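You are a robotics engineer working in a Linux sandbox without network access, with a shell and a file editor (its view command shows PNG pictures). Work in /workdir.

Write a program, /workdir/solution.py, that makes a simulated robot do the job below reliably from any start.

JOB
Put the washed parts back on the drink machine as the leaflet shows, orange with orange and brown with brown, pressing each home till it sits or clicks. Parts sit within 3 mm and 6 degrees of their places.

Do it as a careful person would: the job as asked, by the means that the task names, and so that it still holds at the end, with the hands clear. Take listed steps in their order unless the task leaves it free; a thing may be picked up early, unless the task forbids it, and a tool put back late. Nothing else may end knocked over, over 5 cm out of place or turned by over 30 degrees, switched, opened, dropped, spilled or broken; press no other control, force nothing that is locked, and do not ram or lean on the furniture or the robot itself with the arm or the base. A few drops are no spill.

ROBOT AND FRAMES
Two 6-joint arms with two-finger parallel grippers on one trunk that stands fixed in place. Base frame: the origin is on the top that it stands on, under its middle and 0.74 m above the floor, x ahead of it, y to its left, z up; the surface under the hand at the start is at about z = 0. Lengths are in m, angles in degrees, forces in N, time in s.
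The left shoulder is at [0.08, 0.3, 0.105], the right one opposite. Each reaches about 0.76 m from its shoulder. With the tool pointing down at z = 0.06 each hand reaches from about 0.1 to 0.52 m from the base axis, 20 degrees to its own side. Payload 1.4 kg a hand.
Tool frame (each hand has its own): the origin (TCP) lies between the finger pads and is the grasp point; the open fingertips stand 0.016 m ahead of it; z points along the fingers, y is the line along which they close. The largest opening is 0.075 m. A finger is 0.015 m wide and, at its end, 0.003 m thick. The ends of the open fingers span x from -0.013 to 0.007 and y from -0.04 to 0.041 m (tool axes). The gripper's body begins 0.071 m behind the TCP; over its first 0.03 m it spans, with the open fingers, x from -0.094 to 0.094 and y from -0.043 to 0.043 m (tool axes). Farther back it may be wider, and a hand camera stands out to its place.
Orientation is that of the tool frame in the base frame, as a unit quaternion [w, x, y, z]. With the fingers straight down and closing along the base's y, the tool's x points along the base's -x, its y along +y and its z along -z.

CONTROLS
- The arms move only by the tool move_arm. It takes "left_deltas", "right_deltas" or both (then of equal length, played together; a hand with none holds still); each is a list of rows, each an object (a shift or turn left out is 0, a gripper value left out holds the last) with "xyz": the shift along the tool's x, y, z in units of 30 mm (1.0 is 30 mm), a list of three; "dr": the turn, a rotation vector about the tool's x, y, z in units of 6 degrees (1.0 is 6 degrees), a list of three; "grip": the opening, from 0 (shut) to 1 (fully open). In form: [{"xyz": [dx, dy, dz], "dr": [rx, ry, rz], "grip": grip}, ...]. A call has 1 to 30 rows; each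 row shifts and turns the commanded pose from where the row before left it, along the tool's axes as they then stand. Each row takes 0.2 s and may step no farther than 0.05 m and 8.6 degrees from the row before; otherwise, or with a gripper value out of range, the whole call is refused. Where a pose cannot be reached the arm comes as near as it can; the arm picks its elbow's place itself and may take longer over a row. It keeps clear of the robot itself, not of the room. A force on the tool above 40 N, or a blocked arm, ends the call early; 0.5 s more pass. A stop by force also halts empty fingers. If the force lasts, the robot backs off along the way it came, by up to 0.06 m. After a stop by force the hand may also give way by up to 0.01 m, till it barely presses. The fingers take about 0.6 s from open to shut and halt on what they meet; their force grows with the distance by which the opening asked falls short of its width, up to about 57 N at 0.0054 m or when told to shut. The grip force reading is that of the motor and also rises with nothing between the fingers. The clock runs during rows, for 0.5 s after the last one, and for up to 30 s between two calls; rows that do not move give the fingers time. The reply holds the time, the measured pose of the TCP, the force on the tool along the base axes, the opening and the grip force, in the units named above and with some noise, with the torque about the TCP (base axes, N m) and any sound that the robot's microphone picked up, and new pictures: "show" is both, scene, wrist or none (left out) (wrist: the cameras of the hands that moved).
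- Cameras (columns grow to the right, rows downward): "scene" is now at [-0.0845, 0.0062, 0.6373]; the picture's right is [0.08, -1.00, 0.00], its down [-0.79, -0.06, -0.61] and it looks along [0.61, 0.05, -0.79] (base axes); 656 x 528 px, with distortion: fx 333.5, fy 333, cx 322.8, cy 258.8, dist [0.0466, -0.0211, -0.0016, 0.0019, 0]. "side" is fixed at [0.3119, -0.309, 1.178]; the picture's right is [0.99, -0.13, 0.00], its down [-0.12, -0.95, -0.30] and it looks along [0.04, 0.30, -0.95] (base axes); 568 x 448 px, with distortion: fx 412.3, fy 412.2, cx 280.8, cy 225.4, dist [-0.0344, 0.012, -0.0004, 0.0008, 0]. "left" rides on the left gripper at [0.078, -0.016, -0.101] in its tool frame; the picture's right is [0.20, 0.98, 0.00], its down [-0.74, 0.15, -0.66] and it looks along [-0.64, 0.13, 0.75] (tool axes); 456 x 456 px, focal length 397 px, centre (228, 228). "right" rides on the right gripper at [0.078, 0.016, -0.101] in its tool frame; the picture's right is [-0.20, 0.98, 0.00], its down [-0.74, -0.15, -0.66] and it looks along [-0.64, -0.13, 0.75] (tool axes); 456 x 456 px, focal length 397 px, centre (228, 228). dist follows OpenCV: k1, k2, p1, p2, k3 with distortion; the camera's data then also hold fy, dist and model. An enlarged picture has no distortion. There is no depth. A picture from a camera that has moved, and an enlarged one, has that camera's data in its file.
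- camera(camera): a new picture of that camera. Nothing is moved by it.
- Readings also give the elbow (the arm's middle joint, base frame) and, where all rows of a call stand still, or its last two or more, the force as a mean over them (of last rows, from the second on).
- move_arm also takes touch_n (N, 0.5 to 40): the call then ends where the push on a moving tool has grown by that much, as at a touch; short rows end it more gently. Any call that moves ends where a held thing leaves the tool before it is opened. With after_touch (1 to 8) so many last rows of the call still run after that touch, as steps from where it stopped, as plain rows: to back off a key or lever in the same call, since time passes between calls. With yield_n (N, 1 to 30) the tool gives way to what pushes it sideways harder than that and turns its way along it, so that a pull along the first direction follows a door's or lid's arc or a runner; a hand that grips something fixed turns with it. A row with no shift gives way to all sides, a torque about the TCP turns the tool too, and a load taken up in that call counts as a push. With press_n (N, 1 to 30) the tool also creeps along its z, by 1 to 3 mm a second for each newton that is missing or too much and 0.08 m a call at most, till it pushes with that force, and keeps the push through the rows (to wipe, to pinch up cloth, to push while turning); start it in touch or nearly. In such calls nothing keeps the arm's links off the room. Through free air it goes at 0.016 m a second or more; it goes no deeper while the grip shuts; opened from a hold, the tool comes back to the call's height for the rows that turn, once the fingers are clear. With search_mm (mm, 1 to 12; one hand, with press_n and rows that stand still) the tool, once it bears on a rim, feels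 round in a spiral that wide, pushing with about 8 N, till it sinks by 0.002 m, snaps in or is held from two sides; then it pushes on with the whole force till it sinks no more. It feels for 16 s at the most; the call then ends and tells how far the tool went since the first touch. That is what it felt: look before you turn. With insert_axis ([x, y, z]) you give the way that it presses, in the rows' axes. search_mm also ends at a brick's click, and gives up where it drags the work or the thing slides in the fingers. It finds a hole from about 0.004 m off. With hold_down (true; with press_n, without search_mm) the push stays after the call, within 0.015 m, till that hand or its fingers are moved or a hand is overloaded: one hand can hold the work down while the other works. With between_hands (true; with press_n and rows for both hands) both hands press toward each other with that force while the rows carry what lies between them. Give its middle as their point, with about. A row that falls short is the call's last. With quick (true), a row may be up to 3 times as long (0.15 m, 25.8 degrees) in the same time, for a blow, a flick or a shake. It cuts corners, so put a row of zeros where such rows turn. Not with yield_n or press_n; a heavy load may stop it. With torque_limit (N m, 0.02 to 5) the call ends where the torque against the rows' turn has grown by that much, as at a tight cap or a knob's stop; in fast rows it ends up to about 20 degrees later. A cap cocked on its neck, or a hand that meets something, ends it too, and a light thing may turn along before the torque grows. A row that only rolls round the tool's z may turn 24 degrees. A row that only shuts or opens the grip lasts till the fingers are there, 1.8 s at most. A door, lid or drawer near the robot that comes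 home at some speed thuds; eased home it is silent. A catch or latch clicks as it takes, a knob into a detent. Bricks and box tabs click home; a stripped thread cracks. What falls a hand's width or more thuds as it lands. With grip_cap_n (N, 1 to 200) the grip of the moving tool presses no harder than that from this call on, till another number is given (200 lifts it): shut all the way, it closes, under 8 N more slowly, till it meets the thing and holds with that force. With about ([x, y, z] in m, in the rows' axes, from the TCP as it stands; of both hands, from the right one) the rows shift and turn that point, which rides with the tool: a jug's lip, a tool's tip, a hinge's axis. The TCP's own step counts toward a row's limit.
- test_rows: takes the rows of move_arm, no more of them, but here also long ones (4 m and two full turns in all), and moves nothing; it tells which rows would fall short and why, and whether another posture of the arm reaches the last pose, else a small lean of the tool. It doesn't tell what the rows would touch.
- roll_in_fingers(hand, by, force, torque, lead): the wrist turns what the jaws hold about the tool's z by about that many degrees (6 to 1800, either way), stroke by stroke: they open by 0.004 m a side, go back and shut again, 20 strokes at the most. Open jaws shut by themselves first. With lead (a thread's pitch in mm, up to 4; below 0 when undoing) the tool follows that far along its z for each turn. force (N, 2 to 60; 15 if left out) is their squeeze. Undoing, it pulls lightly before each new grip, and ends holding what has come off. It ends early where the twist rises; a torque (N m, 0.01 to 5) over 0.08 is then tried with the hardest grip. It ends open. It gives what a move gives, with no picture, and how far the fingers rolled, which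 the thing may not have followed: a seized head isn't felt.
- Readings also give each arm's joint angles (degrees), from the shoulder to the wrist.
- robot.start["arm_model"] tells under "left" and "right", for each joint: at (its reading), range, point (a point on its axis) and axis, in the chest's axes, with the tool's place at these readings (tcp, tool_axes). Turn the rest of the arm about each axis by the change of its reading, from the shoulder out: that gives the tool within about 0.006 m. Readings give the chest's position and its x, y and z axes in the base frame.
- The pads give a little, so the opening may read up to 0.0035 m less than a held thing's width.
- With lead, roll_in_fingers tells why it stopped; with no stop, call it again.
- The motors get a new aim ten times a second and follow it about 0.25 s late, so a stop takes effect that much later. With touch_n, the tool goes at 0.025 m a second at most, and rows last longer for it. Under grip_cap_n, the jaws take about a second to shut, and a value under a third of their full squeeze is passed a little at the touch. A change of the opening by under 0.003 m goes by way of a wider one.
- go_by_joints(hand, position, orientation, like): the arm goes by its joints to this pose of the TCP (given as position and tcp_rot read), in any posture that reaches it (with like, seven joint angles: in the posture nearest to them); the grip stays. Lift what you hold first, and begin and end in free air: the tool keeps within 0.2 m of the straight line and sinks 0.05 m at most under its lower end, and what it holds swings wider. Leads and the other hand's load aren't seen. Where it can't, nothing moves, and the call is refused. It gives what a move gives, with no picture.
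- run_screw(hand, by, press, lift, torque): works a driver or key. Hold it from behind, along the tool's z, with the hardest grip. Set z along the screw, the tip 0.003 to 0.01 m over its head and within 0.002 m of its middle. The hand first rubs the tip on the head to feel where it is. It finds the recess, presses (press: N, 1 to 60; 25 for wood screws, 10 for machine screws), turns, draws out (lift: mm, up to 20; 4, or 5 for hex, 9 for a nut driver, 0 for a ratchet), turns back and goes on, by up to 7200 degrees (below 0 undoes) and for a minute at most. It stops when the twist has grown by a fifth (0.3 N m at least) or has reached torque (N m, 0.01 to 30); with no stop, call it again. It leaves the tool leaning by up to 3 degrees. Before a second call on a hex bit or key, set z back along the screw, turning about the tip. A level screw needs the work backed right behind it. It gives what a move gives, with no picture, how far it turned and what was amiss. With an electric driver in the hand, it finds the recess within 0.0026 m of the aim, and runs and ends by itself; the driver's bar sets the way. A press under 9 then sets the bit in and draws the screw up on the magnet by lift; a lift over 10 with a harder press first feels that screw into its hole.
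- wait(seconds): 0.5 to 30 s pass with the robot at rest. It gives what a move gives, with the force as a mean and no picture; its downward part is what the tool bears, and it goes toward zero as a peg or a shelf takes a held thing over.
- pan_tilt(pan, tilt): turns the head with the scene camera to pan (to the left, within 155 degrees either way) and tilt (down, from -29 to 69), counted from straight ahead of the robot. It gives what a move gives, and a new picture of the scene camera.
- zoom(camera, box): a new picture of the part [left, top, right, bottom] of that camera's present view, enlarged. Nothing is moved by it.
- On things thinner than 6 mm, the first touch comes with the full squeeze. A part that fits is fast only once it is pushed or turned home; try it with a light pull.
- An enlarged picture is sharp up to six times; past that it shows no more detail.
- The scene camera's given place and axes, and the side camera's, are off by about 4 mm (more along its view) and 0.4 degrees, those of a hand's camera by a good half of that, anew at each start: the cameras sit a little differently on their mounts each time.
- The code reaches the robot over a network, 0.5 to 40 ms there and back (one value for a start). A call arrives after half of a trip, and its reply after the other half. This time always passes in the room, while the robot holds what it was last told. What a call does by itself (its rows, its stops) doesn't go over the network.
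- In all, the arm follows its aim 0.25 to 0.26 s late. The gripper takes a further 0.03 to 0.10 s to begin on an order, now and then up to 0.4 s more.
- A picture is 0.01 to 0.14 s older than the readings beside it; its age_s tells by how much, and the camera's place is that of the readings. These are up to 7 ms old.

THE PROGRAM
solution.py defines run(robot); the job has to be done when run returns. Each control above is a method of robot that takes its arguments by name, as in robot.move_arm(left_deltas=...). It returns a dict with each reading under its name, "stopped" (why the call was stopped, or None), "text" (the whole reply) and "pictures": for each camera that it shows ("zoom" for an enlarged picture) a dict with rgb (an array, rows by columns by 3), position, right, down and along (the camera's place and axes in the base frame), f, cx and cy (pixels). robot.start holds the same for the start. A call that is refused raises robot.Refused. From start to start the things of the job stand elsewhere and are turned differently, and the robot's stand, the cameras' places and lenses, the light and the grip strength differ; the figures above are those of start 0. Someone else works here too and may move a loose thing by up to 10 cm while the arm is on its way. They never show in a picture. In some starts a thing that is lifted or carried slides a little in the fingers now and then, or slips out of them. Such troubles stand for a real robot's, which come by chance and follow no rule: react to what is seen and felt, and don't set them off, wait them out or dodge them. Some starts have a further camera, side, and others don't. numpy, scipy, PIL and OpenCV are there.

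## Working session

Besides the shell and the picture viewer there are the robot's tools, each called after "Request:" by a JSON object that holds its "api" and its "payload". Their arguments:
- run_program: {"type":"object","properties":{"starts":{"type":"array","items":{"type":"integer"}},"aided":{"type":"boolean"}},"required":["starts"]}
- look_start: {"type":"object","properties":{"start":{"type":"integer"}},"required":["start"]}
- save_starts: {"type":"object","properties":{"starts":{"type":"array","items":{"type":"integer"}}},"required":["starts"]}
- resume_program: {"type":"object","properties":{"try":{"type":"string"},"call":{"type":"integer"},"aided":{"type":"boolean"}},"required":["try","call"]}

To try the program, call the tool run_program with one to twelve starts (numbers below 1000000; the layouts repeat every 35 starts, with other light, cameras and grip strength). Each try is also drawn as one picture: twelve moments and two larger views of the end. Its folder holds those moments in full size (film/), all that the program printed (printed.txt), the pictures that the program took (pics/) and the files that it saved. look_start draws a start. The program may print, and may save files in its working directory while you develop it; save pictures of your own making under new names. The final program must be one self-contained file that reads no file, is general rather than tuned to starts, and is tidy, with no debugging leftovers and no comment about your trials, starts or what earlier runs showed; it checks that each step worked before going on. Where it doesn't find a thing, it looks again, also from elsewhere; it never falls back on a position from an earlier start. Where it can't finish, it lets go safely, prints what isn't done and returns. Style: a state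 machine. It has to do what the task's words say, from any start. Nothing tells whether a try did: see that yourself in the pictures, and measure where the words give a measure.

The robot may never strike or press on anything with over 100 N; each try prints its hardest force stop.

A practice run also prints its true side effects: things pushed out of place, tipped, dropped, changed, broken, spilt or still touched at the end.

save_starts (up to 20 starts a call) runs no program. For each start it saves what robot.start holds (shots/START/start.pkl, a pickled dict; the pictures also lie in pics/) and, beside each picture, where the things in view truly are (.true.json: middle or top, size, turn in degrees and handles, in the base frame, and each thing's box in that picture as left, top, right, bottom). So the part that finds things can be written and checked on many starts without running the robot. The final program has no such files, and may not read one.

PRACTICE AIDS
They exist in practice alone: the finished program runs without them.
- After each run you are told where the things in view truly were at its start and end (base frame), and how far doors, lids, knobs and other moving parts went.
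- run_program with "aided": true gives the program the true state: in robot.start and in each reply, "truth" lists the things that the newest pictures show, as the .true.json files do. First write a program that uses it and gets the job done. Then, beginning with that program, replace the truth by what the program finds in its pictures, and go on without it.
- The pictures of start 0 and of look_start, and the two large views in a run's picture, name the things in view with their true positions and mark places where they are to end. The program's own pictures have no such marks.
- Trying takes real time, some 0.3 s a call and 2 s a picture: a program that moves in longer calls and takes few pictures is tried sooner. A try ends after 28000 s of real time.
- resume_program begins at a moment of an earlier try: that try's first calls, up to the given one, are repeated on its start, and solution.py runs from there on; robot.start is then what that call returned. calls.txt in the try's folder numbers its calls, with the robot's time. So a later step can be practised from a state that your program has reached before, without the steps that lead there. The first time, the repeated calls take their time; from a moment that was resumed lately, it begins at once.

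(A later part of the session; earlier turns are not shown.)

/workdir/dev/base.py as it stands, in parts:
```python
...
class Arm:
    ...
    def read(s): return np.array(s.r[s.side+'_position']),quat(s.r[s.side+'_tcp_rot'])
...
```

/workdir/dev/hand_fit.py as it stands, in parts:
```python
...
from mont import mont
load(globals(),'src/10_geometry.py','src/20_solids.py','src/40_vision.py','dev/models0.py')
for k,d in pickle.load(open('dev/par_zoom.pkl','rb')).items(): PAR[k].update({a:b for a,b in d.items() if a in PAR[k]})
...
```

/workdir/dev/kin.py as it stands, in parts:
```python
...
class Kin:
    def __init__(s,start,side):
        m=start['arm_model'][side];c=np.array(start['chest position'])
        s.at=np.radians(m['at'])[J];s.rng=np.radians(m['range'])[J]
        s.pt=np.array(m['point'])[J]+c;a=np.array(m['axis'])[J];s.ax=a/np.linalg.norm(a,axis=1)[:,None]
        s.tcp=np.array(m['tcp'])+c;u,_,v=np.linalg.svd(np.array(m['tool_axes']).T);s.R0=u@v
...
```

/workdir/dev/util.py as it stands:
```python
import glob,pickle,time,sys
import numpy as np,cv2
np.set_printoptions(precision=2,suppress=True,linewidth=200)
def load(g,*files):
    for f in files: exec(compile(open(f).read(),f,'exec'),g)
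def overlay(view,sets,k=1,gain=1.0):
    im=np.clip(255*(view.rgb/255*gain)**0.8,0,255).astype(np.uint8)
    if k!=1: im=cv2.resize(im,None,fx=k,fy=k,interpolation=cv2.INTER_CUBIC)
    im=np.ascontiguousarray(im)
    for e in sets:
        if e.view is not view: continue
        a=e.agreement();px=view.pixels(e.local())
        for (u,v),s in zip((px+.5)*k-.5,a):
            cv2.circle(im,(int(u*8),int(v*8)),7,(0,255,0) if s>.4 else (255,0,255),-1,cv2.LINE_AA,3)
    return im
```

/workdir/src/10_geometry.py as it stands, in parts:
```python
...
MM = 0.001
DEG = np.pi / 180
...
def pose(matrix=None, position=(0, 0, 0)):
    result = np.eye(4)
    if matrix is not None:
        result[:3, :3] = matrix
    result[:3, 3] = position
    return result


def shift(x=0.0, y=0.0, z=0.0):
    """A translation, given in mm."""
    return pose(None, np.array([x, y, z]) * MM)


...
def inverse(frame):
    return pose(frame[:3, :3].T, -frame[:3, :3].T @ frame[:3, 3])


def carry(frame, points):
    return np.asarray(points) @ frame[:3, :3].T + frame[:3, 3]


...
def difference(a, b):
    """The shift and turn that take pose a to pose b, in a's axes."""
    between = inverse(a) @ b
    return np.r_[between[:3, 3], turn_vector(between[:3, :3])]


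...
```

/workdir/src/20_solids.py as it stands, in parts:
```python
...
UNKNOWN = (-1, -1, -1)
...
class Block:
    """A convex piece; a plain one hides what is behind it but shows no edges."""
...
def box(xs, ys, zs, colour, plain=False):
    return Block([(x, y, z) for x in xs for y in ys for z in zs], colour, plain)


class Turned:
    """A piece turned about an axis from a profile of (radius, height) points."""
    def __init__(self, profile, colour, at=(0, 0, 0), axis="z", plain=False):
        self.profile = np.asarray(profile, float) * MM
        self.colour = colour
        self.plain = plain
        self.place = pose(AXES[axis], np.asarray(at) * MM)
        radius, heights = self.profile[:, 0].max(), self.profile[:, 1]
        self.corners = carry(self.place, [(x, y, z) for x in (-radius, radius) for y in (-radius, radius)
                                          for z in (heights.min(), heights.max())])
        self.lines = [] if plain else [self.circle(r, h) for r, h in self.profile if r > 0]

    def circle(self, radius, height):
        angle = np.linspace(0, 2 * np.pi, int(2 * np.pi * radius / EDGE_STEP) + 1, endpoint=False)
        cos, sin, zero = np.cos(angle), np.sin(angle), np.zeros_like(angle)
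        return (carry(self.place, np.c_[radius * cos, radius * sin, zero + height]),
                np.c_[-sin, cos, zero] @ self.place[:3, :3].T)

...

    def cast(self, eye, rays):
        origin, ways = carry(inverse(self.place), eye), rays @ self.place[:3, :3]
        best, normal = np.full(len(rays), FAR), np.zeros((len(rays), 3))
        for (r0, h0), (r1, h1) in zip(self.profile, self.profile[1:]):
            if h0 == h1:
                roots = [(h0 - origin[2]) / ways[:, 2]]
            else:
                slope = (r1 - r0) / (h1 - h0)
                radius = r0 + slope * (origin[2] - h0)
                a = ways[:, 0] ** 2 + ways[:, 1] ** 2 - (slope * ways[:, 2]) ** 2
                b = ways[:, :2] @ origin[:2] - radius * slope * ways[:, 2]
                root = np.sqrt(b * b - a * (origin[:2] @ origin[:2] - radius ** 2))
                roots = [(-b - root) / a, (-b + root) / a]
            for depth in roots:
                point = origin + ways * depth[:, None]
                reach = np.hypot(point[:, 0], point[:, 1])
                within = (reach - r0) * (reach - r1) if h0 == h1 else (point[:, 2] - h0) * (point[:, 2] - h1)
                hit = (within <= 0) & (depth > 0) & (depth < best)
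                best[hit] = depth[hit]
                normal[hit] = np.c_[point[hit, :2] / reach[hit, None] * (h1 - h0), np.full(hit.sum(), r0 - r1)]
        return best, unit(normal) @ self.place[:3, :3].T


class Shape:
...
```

View /workdir/pics/a.png

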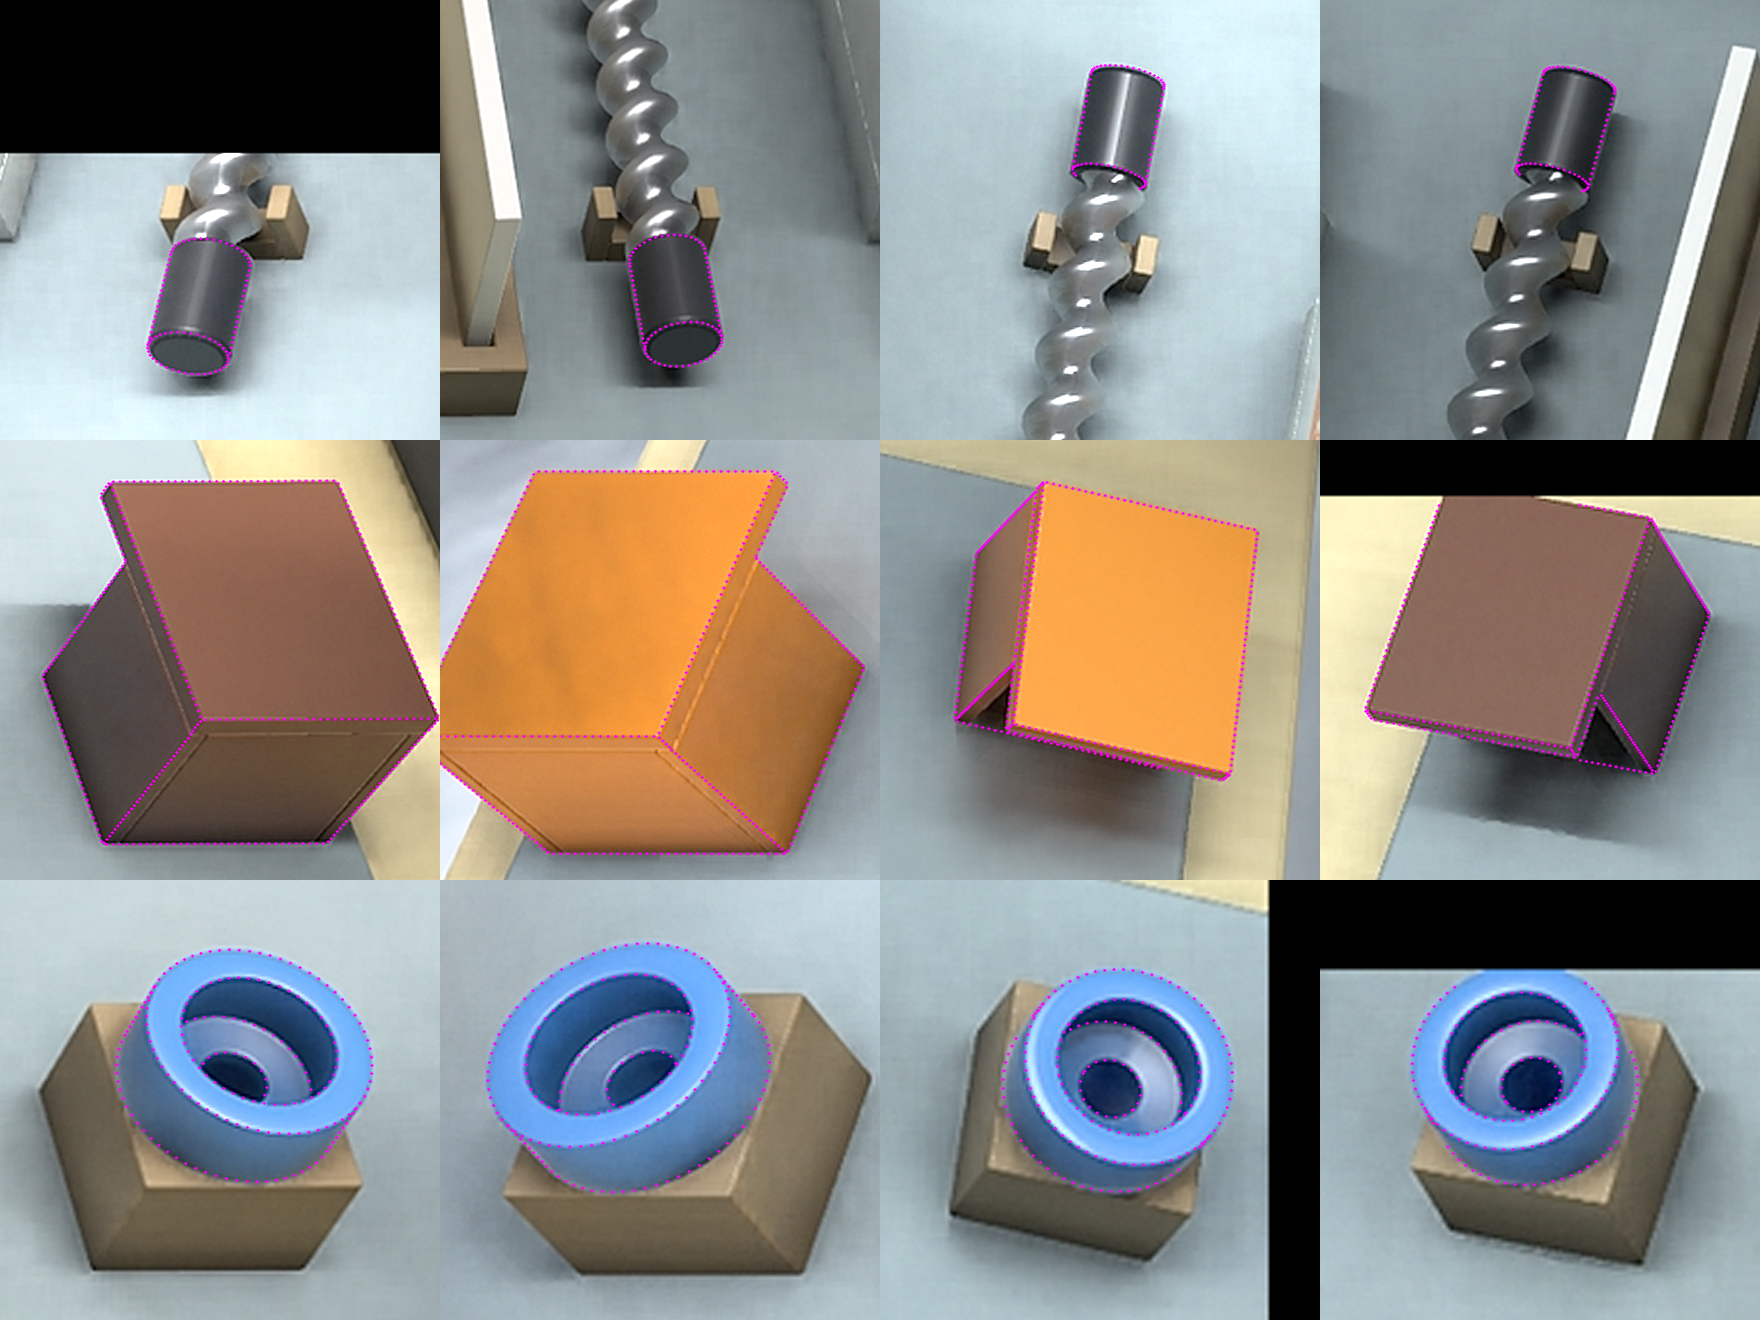

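View /workdir/pics/b.png

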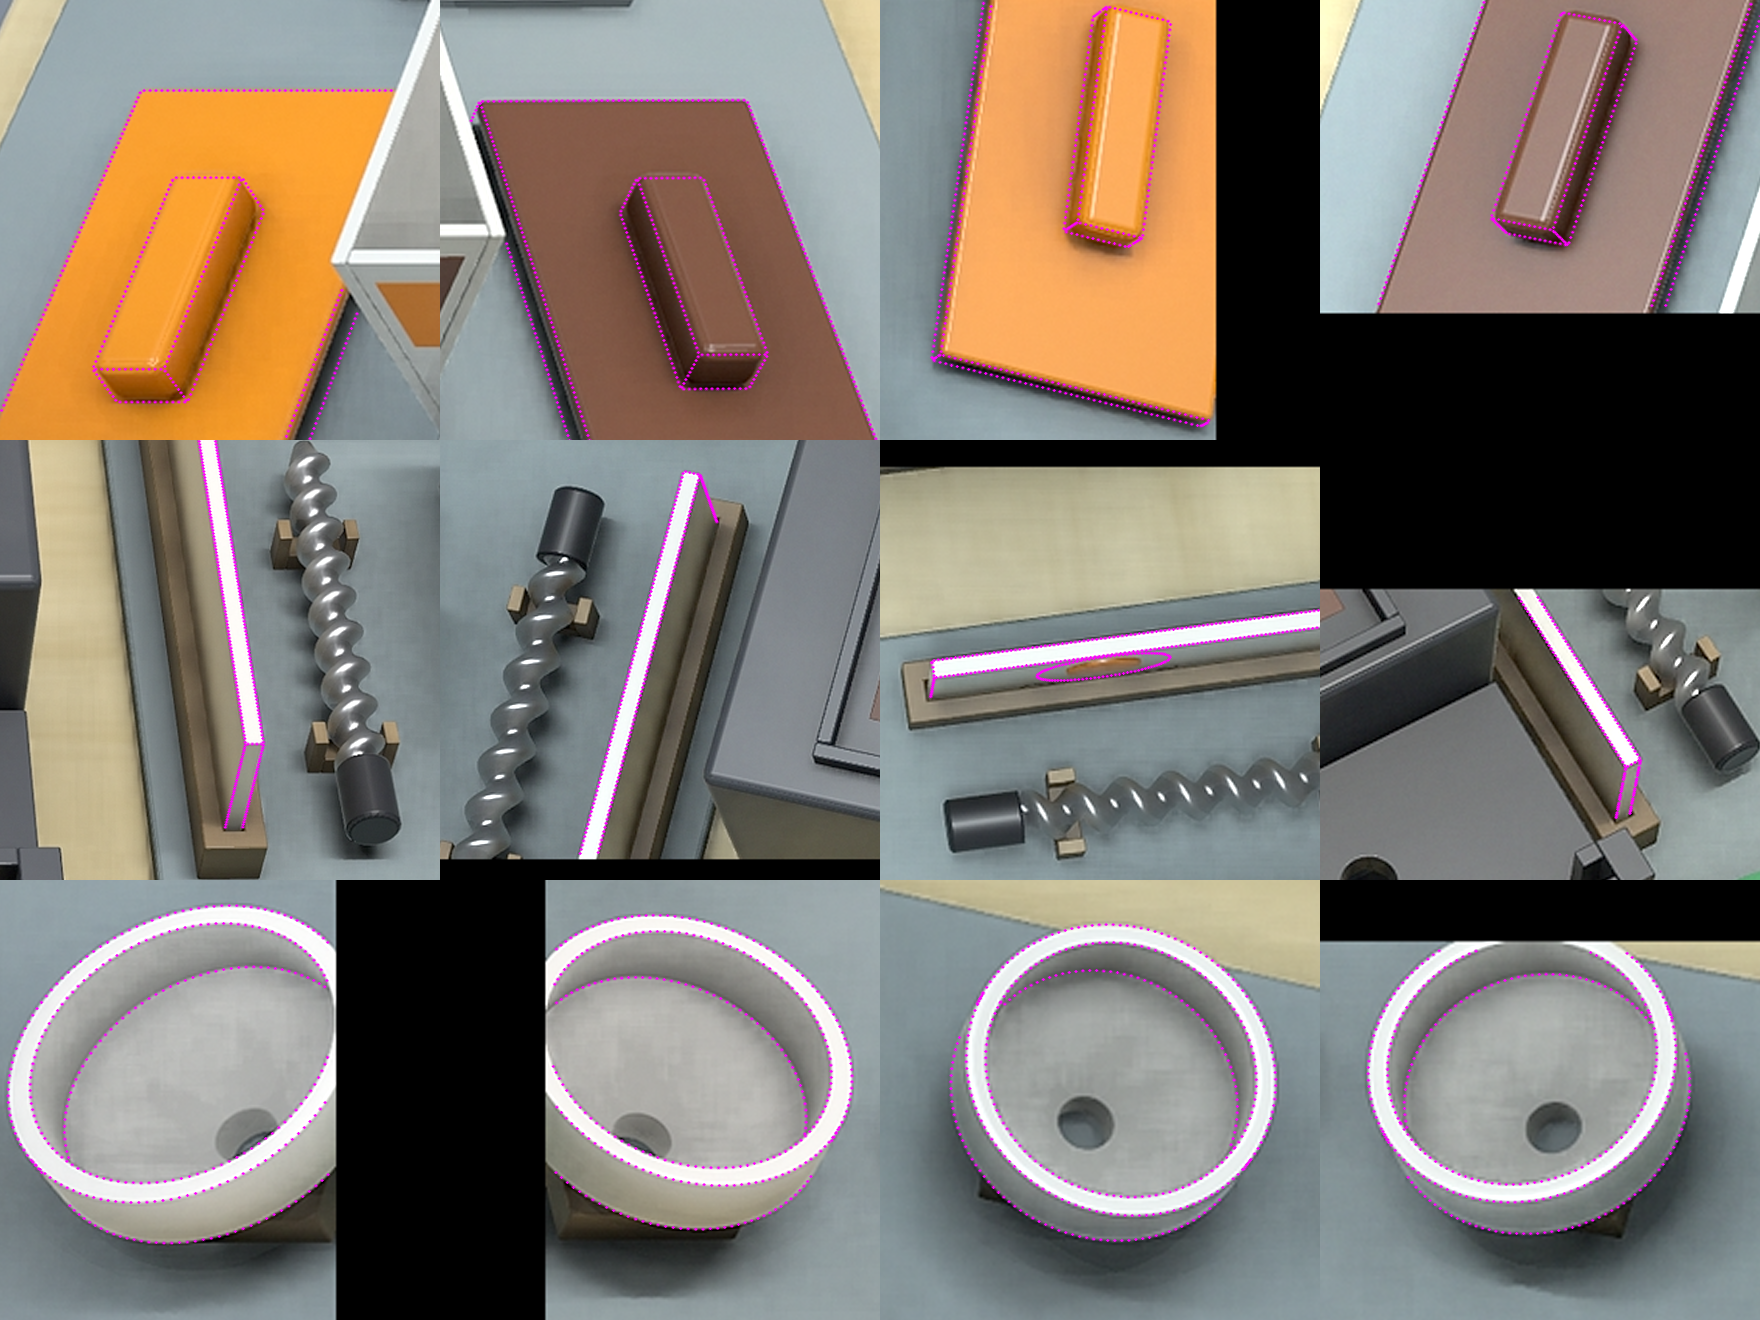

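```bash
cd /workdir; cat > src/30_shapes.py <<'E'
# --------------------------------------------------------------------------
# The machine, its parts and the hand (mm; x away from the robot, z up)
# --------------------------------------------------------------------------

DARK, BLACK, GREY = (66, 66, 72), (25, 25, 25), (48, 48, 46)
WHITE, STEEL, WOOD = (215, 218, 215), (125, 127, 138), (125, 100, 65)
GREEN, BLUE, SLATE, BEECH = (65, 155, 95), (60, 115, 185), (118, 135, 140), (200, 182, 130)
LEFT, RIGHT = 1, -1
SIDES = (LEFT, RIGHT)
TINT = {LEFT: (235, 130, 35), RIGHT: (105, 58, 48)}


def both(half, middle=0.0):
    return middle - half, middle + half


def tray(xs, half, zs, wall, colour, y=0.0):
    """Four walls round a rectangle."""
    return [box((xs[0], xs[0] + wall), both(half, y), zs, colour),
            box((xs[1] - wall, xs[1]), both(half, y), zs, colour),
            *(box(xs, (y + s * half, y + s * (half - wall)), zs, colour) for s in SIDES)]


def machine_shape():
    pieces = [box((36.3, 169.5), both(109.9), (0, 171.9), DARK),
              box((-46, 36.3), both(109.9), (115, 124.6), DARK),
              box((-69, 36.3), both(109.9), (0, 7.8), DARK)]
    for s in SIDES:
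        rail = [(-69, 109.9), (-69, 101.2), (-55.8, 96.1), (36.3, 96.1), (36.3, 109.9)]
        pieces += [Turned([(0, 124.65), (7.5, 124.65)], BLACK, (0, 50 * s, 0)),
                   box((56.1, 146.4), both(22.1, 50 * s), (171, 172), TINT[s]),
                   *tray((42.2, 160.5), 32.3, (171.9, 178.3), 3.2, DARK, 50 * s),
                   box((-46, -30.5), (100.8 * s, 109.9 * s), (124.6, 160), DARK),
                   box((-46, -41.2), (94.3 * s, 100.8 * s), (124.6, 160), DARK),
                   box((-35.1, -30.5), (94.3 * s, 100.8 * s), (124.6, 160), DARK),
                   Block([(x, y * s, z) for x, y in rail for z in (7.8, 17.6)], DARK)]
    return Shape(*pieces)


def mat_shape(side):
    pieces = [box((-180, 190), (-133 * side, 156.4 * side), (0, 8), SLATE),
              box(both(13.3, -140), both(13.3, 57 * side), (8, 28.3), WOOD),
              box(both(15.3, -140), both(15.3, -10 * side), (8, 20), WOOD)]
    for x in (-40, 40):
        pieces.append(box(both(3.9, x), both(12.2, -73 * side), (8, 15), WOOD))
        pieces += [box(both(3.9, x), both(1.9, 10.3 * s - 73 * side), (15, 22.6), WOOD) for s in SIDES]
    if side == RIGHT:
        pieces += tray(both(106.7, 25), 8.9, (8, 23.5), 5.7, WOOD, 113)
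    return Shape(*pieces)


def pan_shape(side):
    return Shape(box(both(47.5), both(95), (0, 3), STEEL), *tray(both(47.5), 95, (0, 17.4), 2.4, STEEL),
                 *(box(both(45.1), (84.5 * s, 92.6 * s), (3, 10.2), STEEL) for s in SIDES))


def grille_shape(side):
    slots = [box(both(33.5), both(1.5, s * (15.1 + 11.3 * i)), (2, 3.05), UNKNOWN) for s in SIDES for i in range(7)]
    return Shape(box(both(43.6), both(91), (0, 3), STEEL), box(both(36), both(1.4), (3, 20.6), STEEL), *slots)


def nozzle_shape(side):
    return Shape(Turned([(0, 0), (7, 0), (7, 20.6), (13.3, 20.6), (13.3, 31.7), (9.2, 31.7), (9.2, 22.9),
                         (3.9, 22.9), (3.9, 1)], BLUE))


def funnel_shape(side):
    return Shape(Turned([(0, 0), (8.5, 0), (8.5, 9), (26.9, 22.7), (26.9, 36.8), (23.6, 36.8), (23.6, 22.6),
                         (5, 11), (5, 1)], WHITE))


def trap_shape(side):
    return Shape(Turned([(14.3, 0), (23, 0), (23, 5), (26.9, 5), (26.9, 14.6), (14.3, 14.6), (14.3, 0.01)], GREEN))


def canister_shape(side):
    spout, wide = (-70, -40.2), both(17.4)
    pieces = [*tray((-40.2, 69.6), 28, (0, 80), 2.9, WHITE), box((-39, 68.5), both(27), (1, 30), WHITE, plain=True),
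              box(spout, wide, (9, 15), WHITE), box((-70, -60.9), wide, (31.8, 45), WHITE),
              box((-49.4, -40.2), wide, (31.8, 45), WHITE), box((-40.3, -39), both(22), (55.3, 74.1), TINT[side])]
    for s in SIDES:
        pieces += [box(spout, (8.5 * s, 17.4 * s), (15, 31.8), WHITE),
                   box((-60.9, -49.4), (6.7 * s, 17.4 * s), (31.8, 45), WHITE),
                   box((-25.4, 55), (27 * s, 28.1 * s), (40, 68.2), TINT[side])]
    return Shape(*pieces)


def auger_shape(side):
    return Shape(Turned([(0, -75.3), (7.4, -75.3), (7.4, -54), (0, -54)], BLACK, axis="x"),
                 Turned([(7, -54), (7, 65)], UNKNOWN, axis="x", plain=True),
                 Turned([(6.9, 65), (2.5, 75.7), (0, 75.7)], DARK, axis="x"))


def chute_shape(side):
    tint = TINT[side]
    return Shape(box((-24.9, 24.8), both(20.4), (38.5, 42.7), tint), box((-24.9, -22.4), both(20.4), (0, 38.5), tint),
                 *(box((-24.9, 10.7), (17.9 * s, 20.4 * s), (0, 38.5), tint) for s in SIDES))


def lid_shape(side):
    tint = TINT[side]
    return Shape(box(both(55.9), both(28.7), (5, 8.2), tint), box(both(23.8), both(6.9), (8.2, 19.5), tint),
                 box(both(51.5), both(24.5), (0, 5), tint))


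def panel_shape(side):
    discs = [Turned([(0, -2.7), (11, -2.7)], TINT[s], (0, 50 * s, 35), "x") for s in SIDES]
    return Shape(box(both(2.5), both(100), (0, 54.8), WHITE), *discs)


def finger_shape(s):
    def section(z, xs, ys):
        return [(x, s * y, z) for x in xs for y in ys]

    tip, knee = section(16, (-7.2, 5.2), (0, 2.2)), section(-13.1, (-30, 6.1), (0.3, 6.8))
    root = section(-56.6, (-67.3, 6.8), (2.7, 24.6))
    foot = section(-56, (-72, 9), (1, 25)) + section(-72, (-88, 9), (1, 25))
    return Shape(Block(tip + knee, GREY), Block(knee + root, GREY), Block(foot, UNKNOWN, plain=True))


def table_shape():
    return Shape(box((-360, 570), (-1200, 455), (-20, 0), BEECH, plain=True))


def keep_out_shape():
    """The room behind and beside the mats, where other things stand."""
    return Shape(box((362, 600), both(280), (0, 140), UNKNOWN, plain=True),
                 box((390, 600), both(280), (0, 600), UNKNOWN, plain=True),
                 box((10, 200), (-800, -480), (0, 70), UNKNOWN, plain=True))


E
cat > src/50_kinematics.py <<'E'
# --------------------------------------------------------------------------
# Kinematics of an arm, and the room that it takes
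# --------------------------------------------------------------------------

UPPER_ARM, FOREARM, FOREARM_DROP, WRIST = 264.0, 245.0, 60.0, 74.1
TOOL = shift(44.0, 0, 166.3)
JOINTS = [0, 1, 3, 4, 5, 6]


def turns(axis, angles):
    """Poses that turn about one axis (0, 1 or 2) by each of the angles."""
    result = np.tile(np.eye(4), (*np.shape(angles), 1, 1))
    i, j = (axis + 1) % 3, (axis + 2) % 3
    result[..., i, i] = result[..., j, j] = np.cos(angles)
    result[..., j, i], result[..., i, j] = np.sin(angles), -np.sin(angles)
    return result


class Chain:
    """Joint angles (rad) to poses and back, for one set or many at a time."""

    def __init__(self, start, name, side):
        model = start["arm_model"][name]
        points = np.array(model["point"]) + start["chest position"]
        self.side = side
        self.base = pose(None, [*points[0, :2], points[1, 2]])
        self.shoulder = np.linalg.norm(points[1, :2] - points[0, :2])
        self.limits = np.array(model["range"])[JOINTS].T * DEG

    def links(self, q):
        """The frames just past each joint, and the tool's."""
        q = np.moveaxis(q, -1, 0)
        frames = [self.base @ turns(2, -self.side * q[0])]
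        for offset, axis, angle in ((shift(self.shoulder / MM), 1, q[1]), (shift(z=UPPER_ARM), 1, q[2]),
                                    (shift(-FOREARM_DROP, 0, FOREARM), 1, q[3]),
                                    (shift(z=WRIST), 0, self.side * (np.pi / 2 - q[4])),
                                    (np.eye(4), 2, -self.side * q[5])):
            frames.append(frames[-1] @ offset @ turns(axis, angle))
        return frames + [frames[-1] @ TOOL]

    def tool(self, q):
        return self.links(q)[-1]

    def jacobian(self, q):
        """The tool's motion, in its own axes, for each joint's."""
        tool = self.tool(q)
        return np.array([difference(tool, other) for other in self.tool(q + 1e-5 * np.eye(6))]).T / 1e-5

    def joints(self, tool):
        """The angles for a pose of the tool; not a number where it is too far."""
        wrist = inverse(self.base) @ tool @ inverse(TOOL)
        azimuth = np.arctan2(wrist[..., 1, 3], wrist[..., 0, 3])
        wrist = turns(2, -azimuth) @ wrist
        pitch = np.arctan2(wrist[..., 0, 2], wrist[..., 2, 2]) % (2 * np.pi)
        out = (wrist[..., 0, 3] - self.shoulder) / MM - WRIST * np.sin(pitch)
        up = wrist[..., 2, 3] / MM - WRIST * np.cos(pitch)
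        lower = np.hypot(FOREARM, FOREARM_DROP)
        with np.errstate(invalid="ignore"):
            bend = np.arccos((out ** 2 + up ** 2 - UPPER_ARM ** 2 - lower ** 2) / (2 * UPPER_ARM * lower))
        shoulder = np.arctan2(out, up) - np.arctan2(lower * np.sin(bend), UPPER_ARM + lower * np.cos(bend))
        elbow = bend + np.arctan2(FOREARM_DROP, FOREARM)
        return np.stack([-self.side * azimuth, shoulder, elbow, pitch - shoulder - elbow,
                         np.pi / 2 + self.side * np.arcsin(np.clip(wrist[..., 1, 2], -1, 1)),
                         -self.side * np.arctan2(wrist[..., 1, 0], wrist[..., 1, 1])], -1)

    def leeway(self, q):
        """Degrees left before a joint's end, the stretched elbow or the wrist's dead point."""
        low, high = self.limits + np.array([[0, 0, 30, 0, 15, 0], [0, 0, -15, 0, -15, 0]]) * DEG
        return np.nan_to_num(np.minimum(q - low, high - q).min(-1) / DEG, nan=-90.0)


def beads(a, b, count):
    """Spheres (x, y, z, radius) in a row, from mm to m."""
    return np.linspace(a, b, count) * MM


def finger_beads(s, opening):
    rows = []
    for x, y, count in (((-12, -31, -68), (0, 0.3, 2.7), 5), ((-12, -31, -68), (3, 7, 25), 6),
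                        ((6, 6, 7), (0, 0.3, 2.7), 5), ((6, 6, 7), (3, 7, 25), 6), ((-3, -12, -30), (3, 7, 25), 4)):
        path = np.c_[x, y, (16, -13, -57), np.zeros(3)]
        rows += [beads(path[0], path[1], count), beads(path[1], path[2], count + 1)[1:]]
    rows += [beads((-82, y, -65, 7), (1, y, -65, 7), 7) for y in (6, 19)]
    return (np.vstack(rows) + [0, opening / 2, 0, 0]) * [1, s, 1, 1]


def hand_beads(mount, opening):
    camera = (*carry(mount, [0, 0, -11 * MM]) / MM, 19)
    palm = [(-82, -32), (-82, 32), (-4, 32), (-4, -32)]
    return np.vstack([*(finger_beads(s, opening) for s in SIDES),
                      *(beads((*a, -84, 13), (*b, -84, 13), 6)[1:] for a, b in zip(palm, palm[1:] + palm[:1])),
                      beads((-44, 0, -110, 30), (-44, 0, -180, 30), 4), beads((-80, 0, -108, 20), camera, 2),
                      beads((-15, 0, -128, 7), (*camera[:3], 7), 9)])


LINK_BEADS = {1: beads((0, 0, 0, 45), (0, 0, UPPER_ARM, 42), 8),
              2: np.vstack([beads((-45, 0, 40, 42), (-FOREARM_DROP, 0, FOREARM, 40), 7)]),
              3: np.vstack([beads((-55, 0, 0, 40), (-55, 0, WRIST, 42), 3)])}


def place_beads(frames, spheres):
    centres = spheres[:, :3] @ np.swapaxes(frames[..., :3, :3], -1, -2) + frames[..., None, :3, 3]
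    return np.concatenate([centres, np.broadcast_to(spheres[:, 3:], (*centres.shape[:-1], 1))], -1)


def clearance(spheres, bodies, enough=40 * MM):
    """The least gap (m) between each set of spheres and the bodies, up to what is enough."""
    flat = spheres.reshape(-1, 4)
    gaps = np.full(len(flat), enough)
    for body in bodies:
        local, shape = carry(inverse(body.world), flat[:, :3]), body.shape
        near = np.flatnonzero(np.maximum(shape.low - local, local - shape.high).max(1) - flat[:, 3] < gaps)
        if len(near):
            gaps[near] = np.minimum(gaps[near], shape.distance(local[near]) - flat[near, 3])
    return gaps.reshape(spheres.shape[:-1]).min(-1)


E
python3 - <<'E'
s=open('src/20_solids.py').read()
s=s.replace('''    def cast(self, eye, rays):
        origin, ways''','''    def distance(self, points):
        """How far points lie outside, were the piece filled."""
        local = carry(inverse(self.place), points)
        return (np.c_[np.hypot(local[:, 0], local[:, 1]), local[:, 2], np.ones(len(local))] @ self.sides.T).max(1)

    def cast(self, eye, rays):
        origin, ways''')
s=s.replace('''        self.lines = [] if plain else [self.circle(r, h) for r, h in self.profile if r > 0]
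''','''        self.lines = [] if plain else [self.circle(r, h) for r, h in self.profile if r > 0]
        self.sides = ConvexHull([*self.profile, *self.profile * [-1, 1], (0, heights.min() - 1e-5)]).equations
''')
s=s.replace('''    def cast(self, eye, rays):
        """Which rays''','''    def distance(self, points):
        """How far points lie outside, or a little less."""
        gaps = [piece.distance(points) for piece in self.turned]
        if self.blocks:
            heights = np.c_[points, np.ones(len(points))] @ self.planes.reshape(-1, 4).T
            gaps.append(heights.reshape(len(points), *self.planes.shape[:2]).max(2).min(1))
        return np.min(gaps, 0)

    def cast(self, eye, rays):
        """Which rays''')
open('src/20_solids.py','w').write(s)
E
cat > dev/layouts.py <<'E'
import json
def layout(n):
    st=pickle.load(open('shots/%d/start.pkl'%n,'rb'));T={}
    for f in glob.glob('shots/%d/pics/*.true.json'%n):
        d=json.load(open(f));d=d if isinstance(d,list) else [v for v in d.values() if isinstance(v,list)][0]
        for t in d: T[t['name']]=t
    return st,T
E
python3 - <<'E'
import sys;sys.path[:0]=['dev','.']
from util import *
load(globals(),'src/10_geometry.py','src/20_solids.py','src/30_shapes.py','src/50_kinematics.py','dev/layouts.py')
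st,T=layout(0);print(T['orange canister'])
for n,s in(('left',1),('right',-1)):
    C=Chain(st,n,s);q=np.array(st['arm_model'][n]['at'])[JOINTS]*DEG;print(C.tool(q)[:3,3]*1e3,st[n+'_position'],C.joints(C.tool(q))/DEG,q/DEG)
    Q=np.random.uniform([-1,-.5,1,-1,1,-1],[1,1,2,1,2,1],(1000,6));print(abs(C.joints(C.tool(Q))-Q).max(1).mean(),np.median(abs(C.joints(C.tool(Q))-Q).max(1)))
for n in range(20):
    st,T=layout(n);print(n,[(T[k]['centre'][:2],[v for a,v in T[k].items() if 'turn' in a or 'yaw' in a]) for k in('orange canister','cocoa canister')])
E
```

```text
{'name': 'orange canister', 'centre': [0.386, 0.315, 0.048], 'size': [0.056, 0.14, 0.08], 'yaw': -90.0, 'tilt': 0, 'foot_top_z': [0.008, 0.088], 'box': [181, 0, 429, 311]}
[397.94 292.71 108.25] [0.3981, 0.2928, 0.1084] [ 0.67 25.22 77.52 77.88 89.08  0.87] [ 0.67 25.22 77.52 77.88 89.08  0.87]
0.04003816531105652 4.440892098500626e-16
[ 399.11 -293.45  121.35] [0.3991, -0.2933, 0.1217] [ 0.59 25.93 73.56 81.4  89.17  0.85] [ 0.59 25.93 73.56 81.4  89.17  0.85]
0.05241013664860554 4.440892098500626e-16
0 [([0.386, 0.315], [-90.0]), ([0.438, -0.253], [-90.0])]
1 [([0.454, 0.312], [-89.0]), ([0.453, -0.236], [-92.0])]
2 [([0.399, 0.305], [-88.0]), ([0.389, -0.246], [-93.0])]
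3 [([0.4, 0.298], [-90.0]), ([0.398, -0.252], [-96.0])]
4 [([0.4, 0.298], [-90.0]), ([0.434, -0.249], [-88.0])]
5 [([0.362, 0.314], [-89.0]), ([0.429, -0.25], [-83.0])]
6 [([0.402, 0.307], [-91.0]), ([0.42, -0.249], [-94.0])]
7 [([0.394, 0.306], [-87.0]), ([0.435, -0.248], [-83.0])]
8 [([0.423, 0.302], [-90.0]), ([0.345, -0.257], [-90.0])]
9 [([0.399, 0.306], [-89.0]), ([0.351, -0.239], [-91.0])]
10 [([0.431, 0.31], [-92.0]), ([0.331, -0.241], [-90.0])]
11 [([0.4, 0.298], [-90.0]), ([0.419, -0.261], [-94.0])]
12 [([0.416, 0.308], [-91.0]), ([0.42, -0.23], [-89.0])]
13 [([0.4, 0.198], [-90.0]), ([0.364, -0.353], [-82.0])]
14 [([0.359, 0.311], [-92.0]), ([0.382, -0.221], [-90.0])]
15 [([0.37, 0.312], [-92.0]), ([0.389, -0.246], [-89.0])]
16 [([0.389, 0.303], [-91.0]), ([0.434, -0.244], [-94.0])]
17 [([0.426, 0.309], [-93.0]), ([0.407, -0.259], [-92.0])]
18 [([0.388, 0.307], [-89.0]), ([0.358, -0.235], [-89.0])]
19 [([0.441, 0.307], [-90.0]), ([0.389, -0.248], [-91.0])]
```

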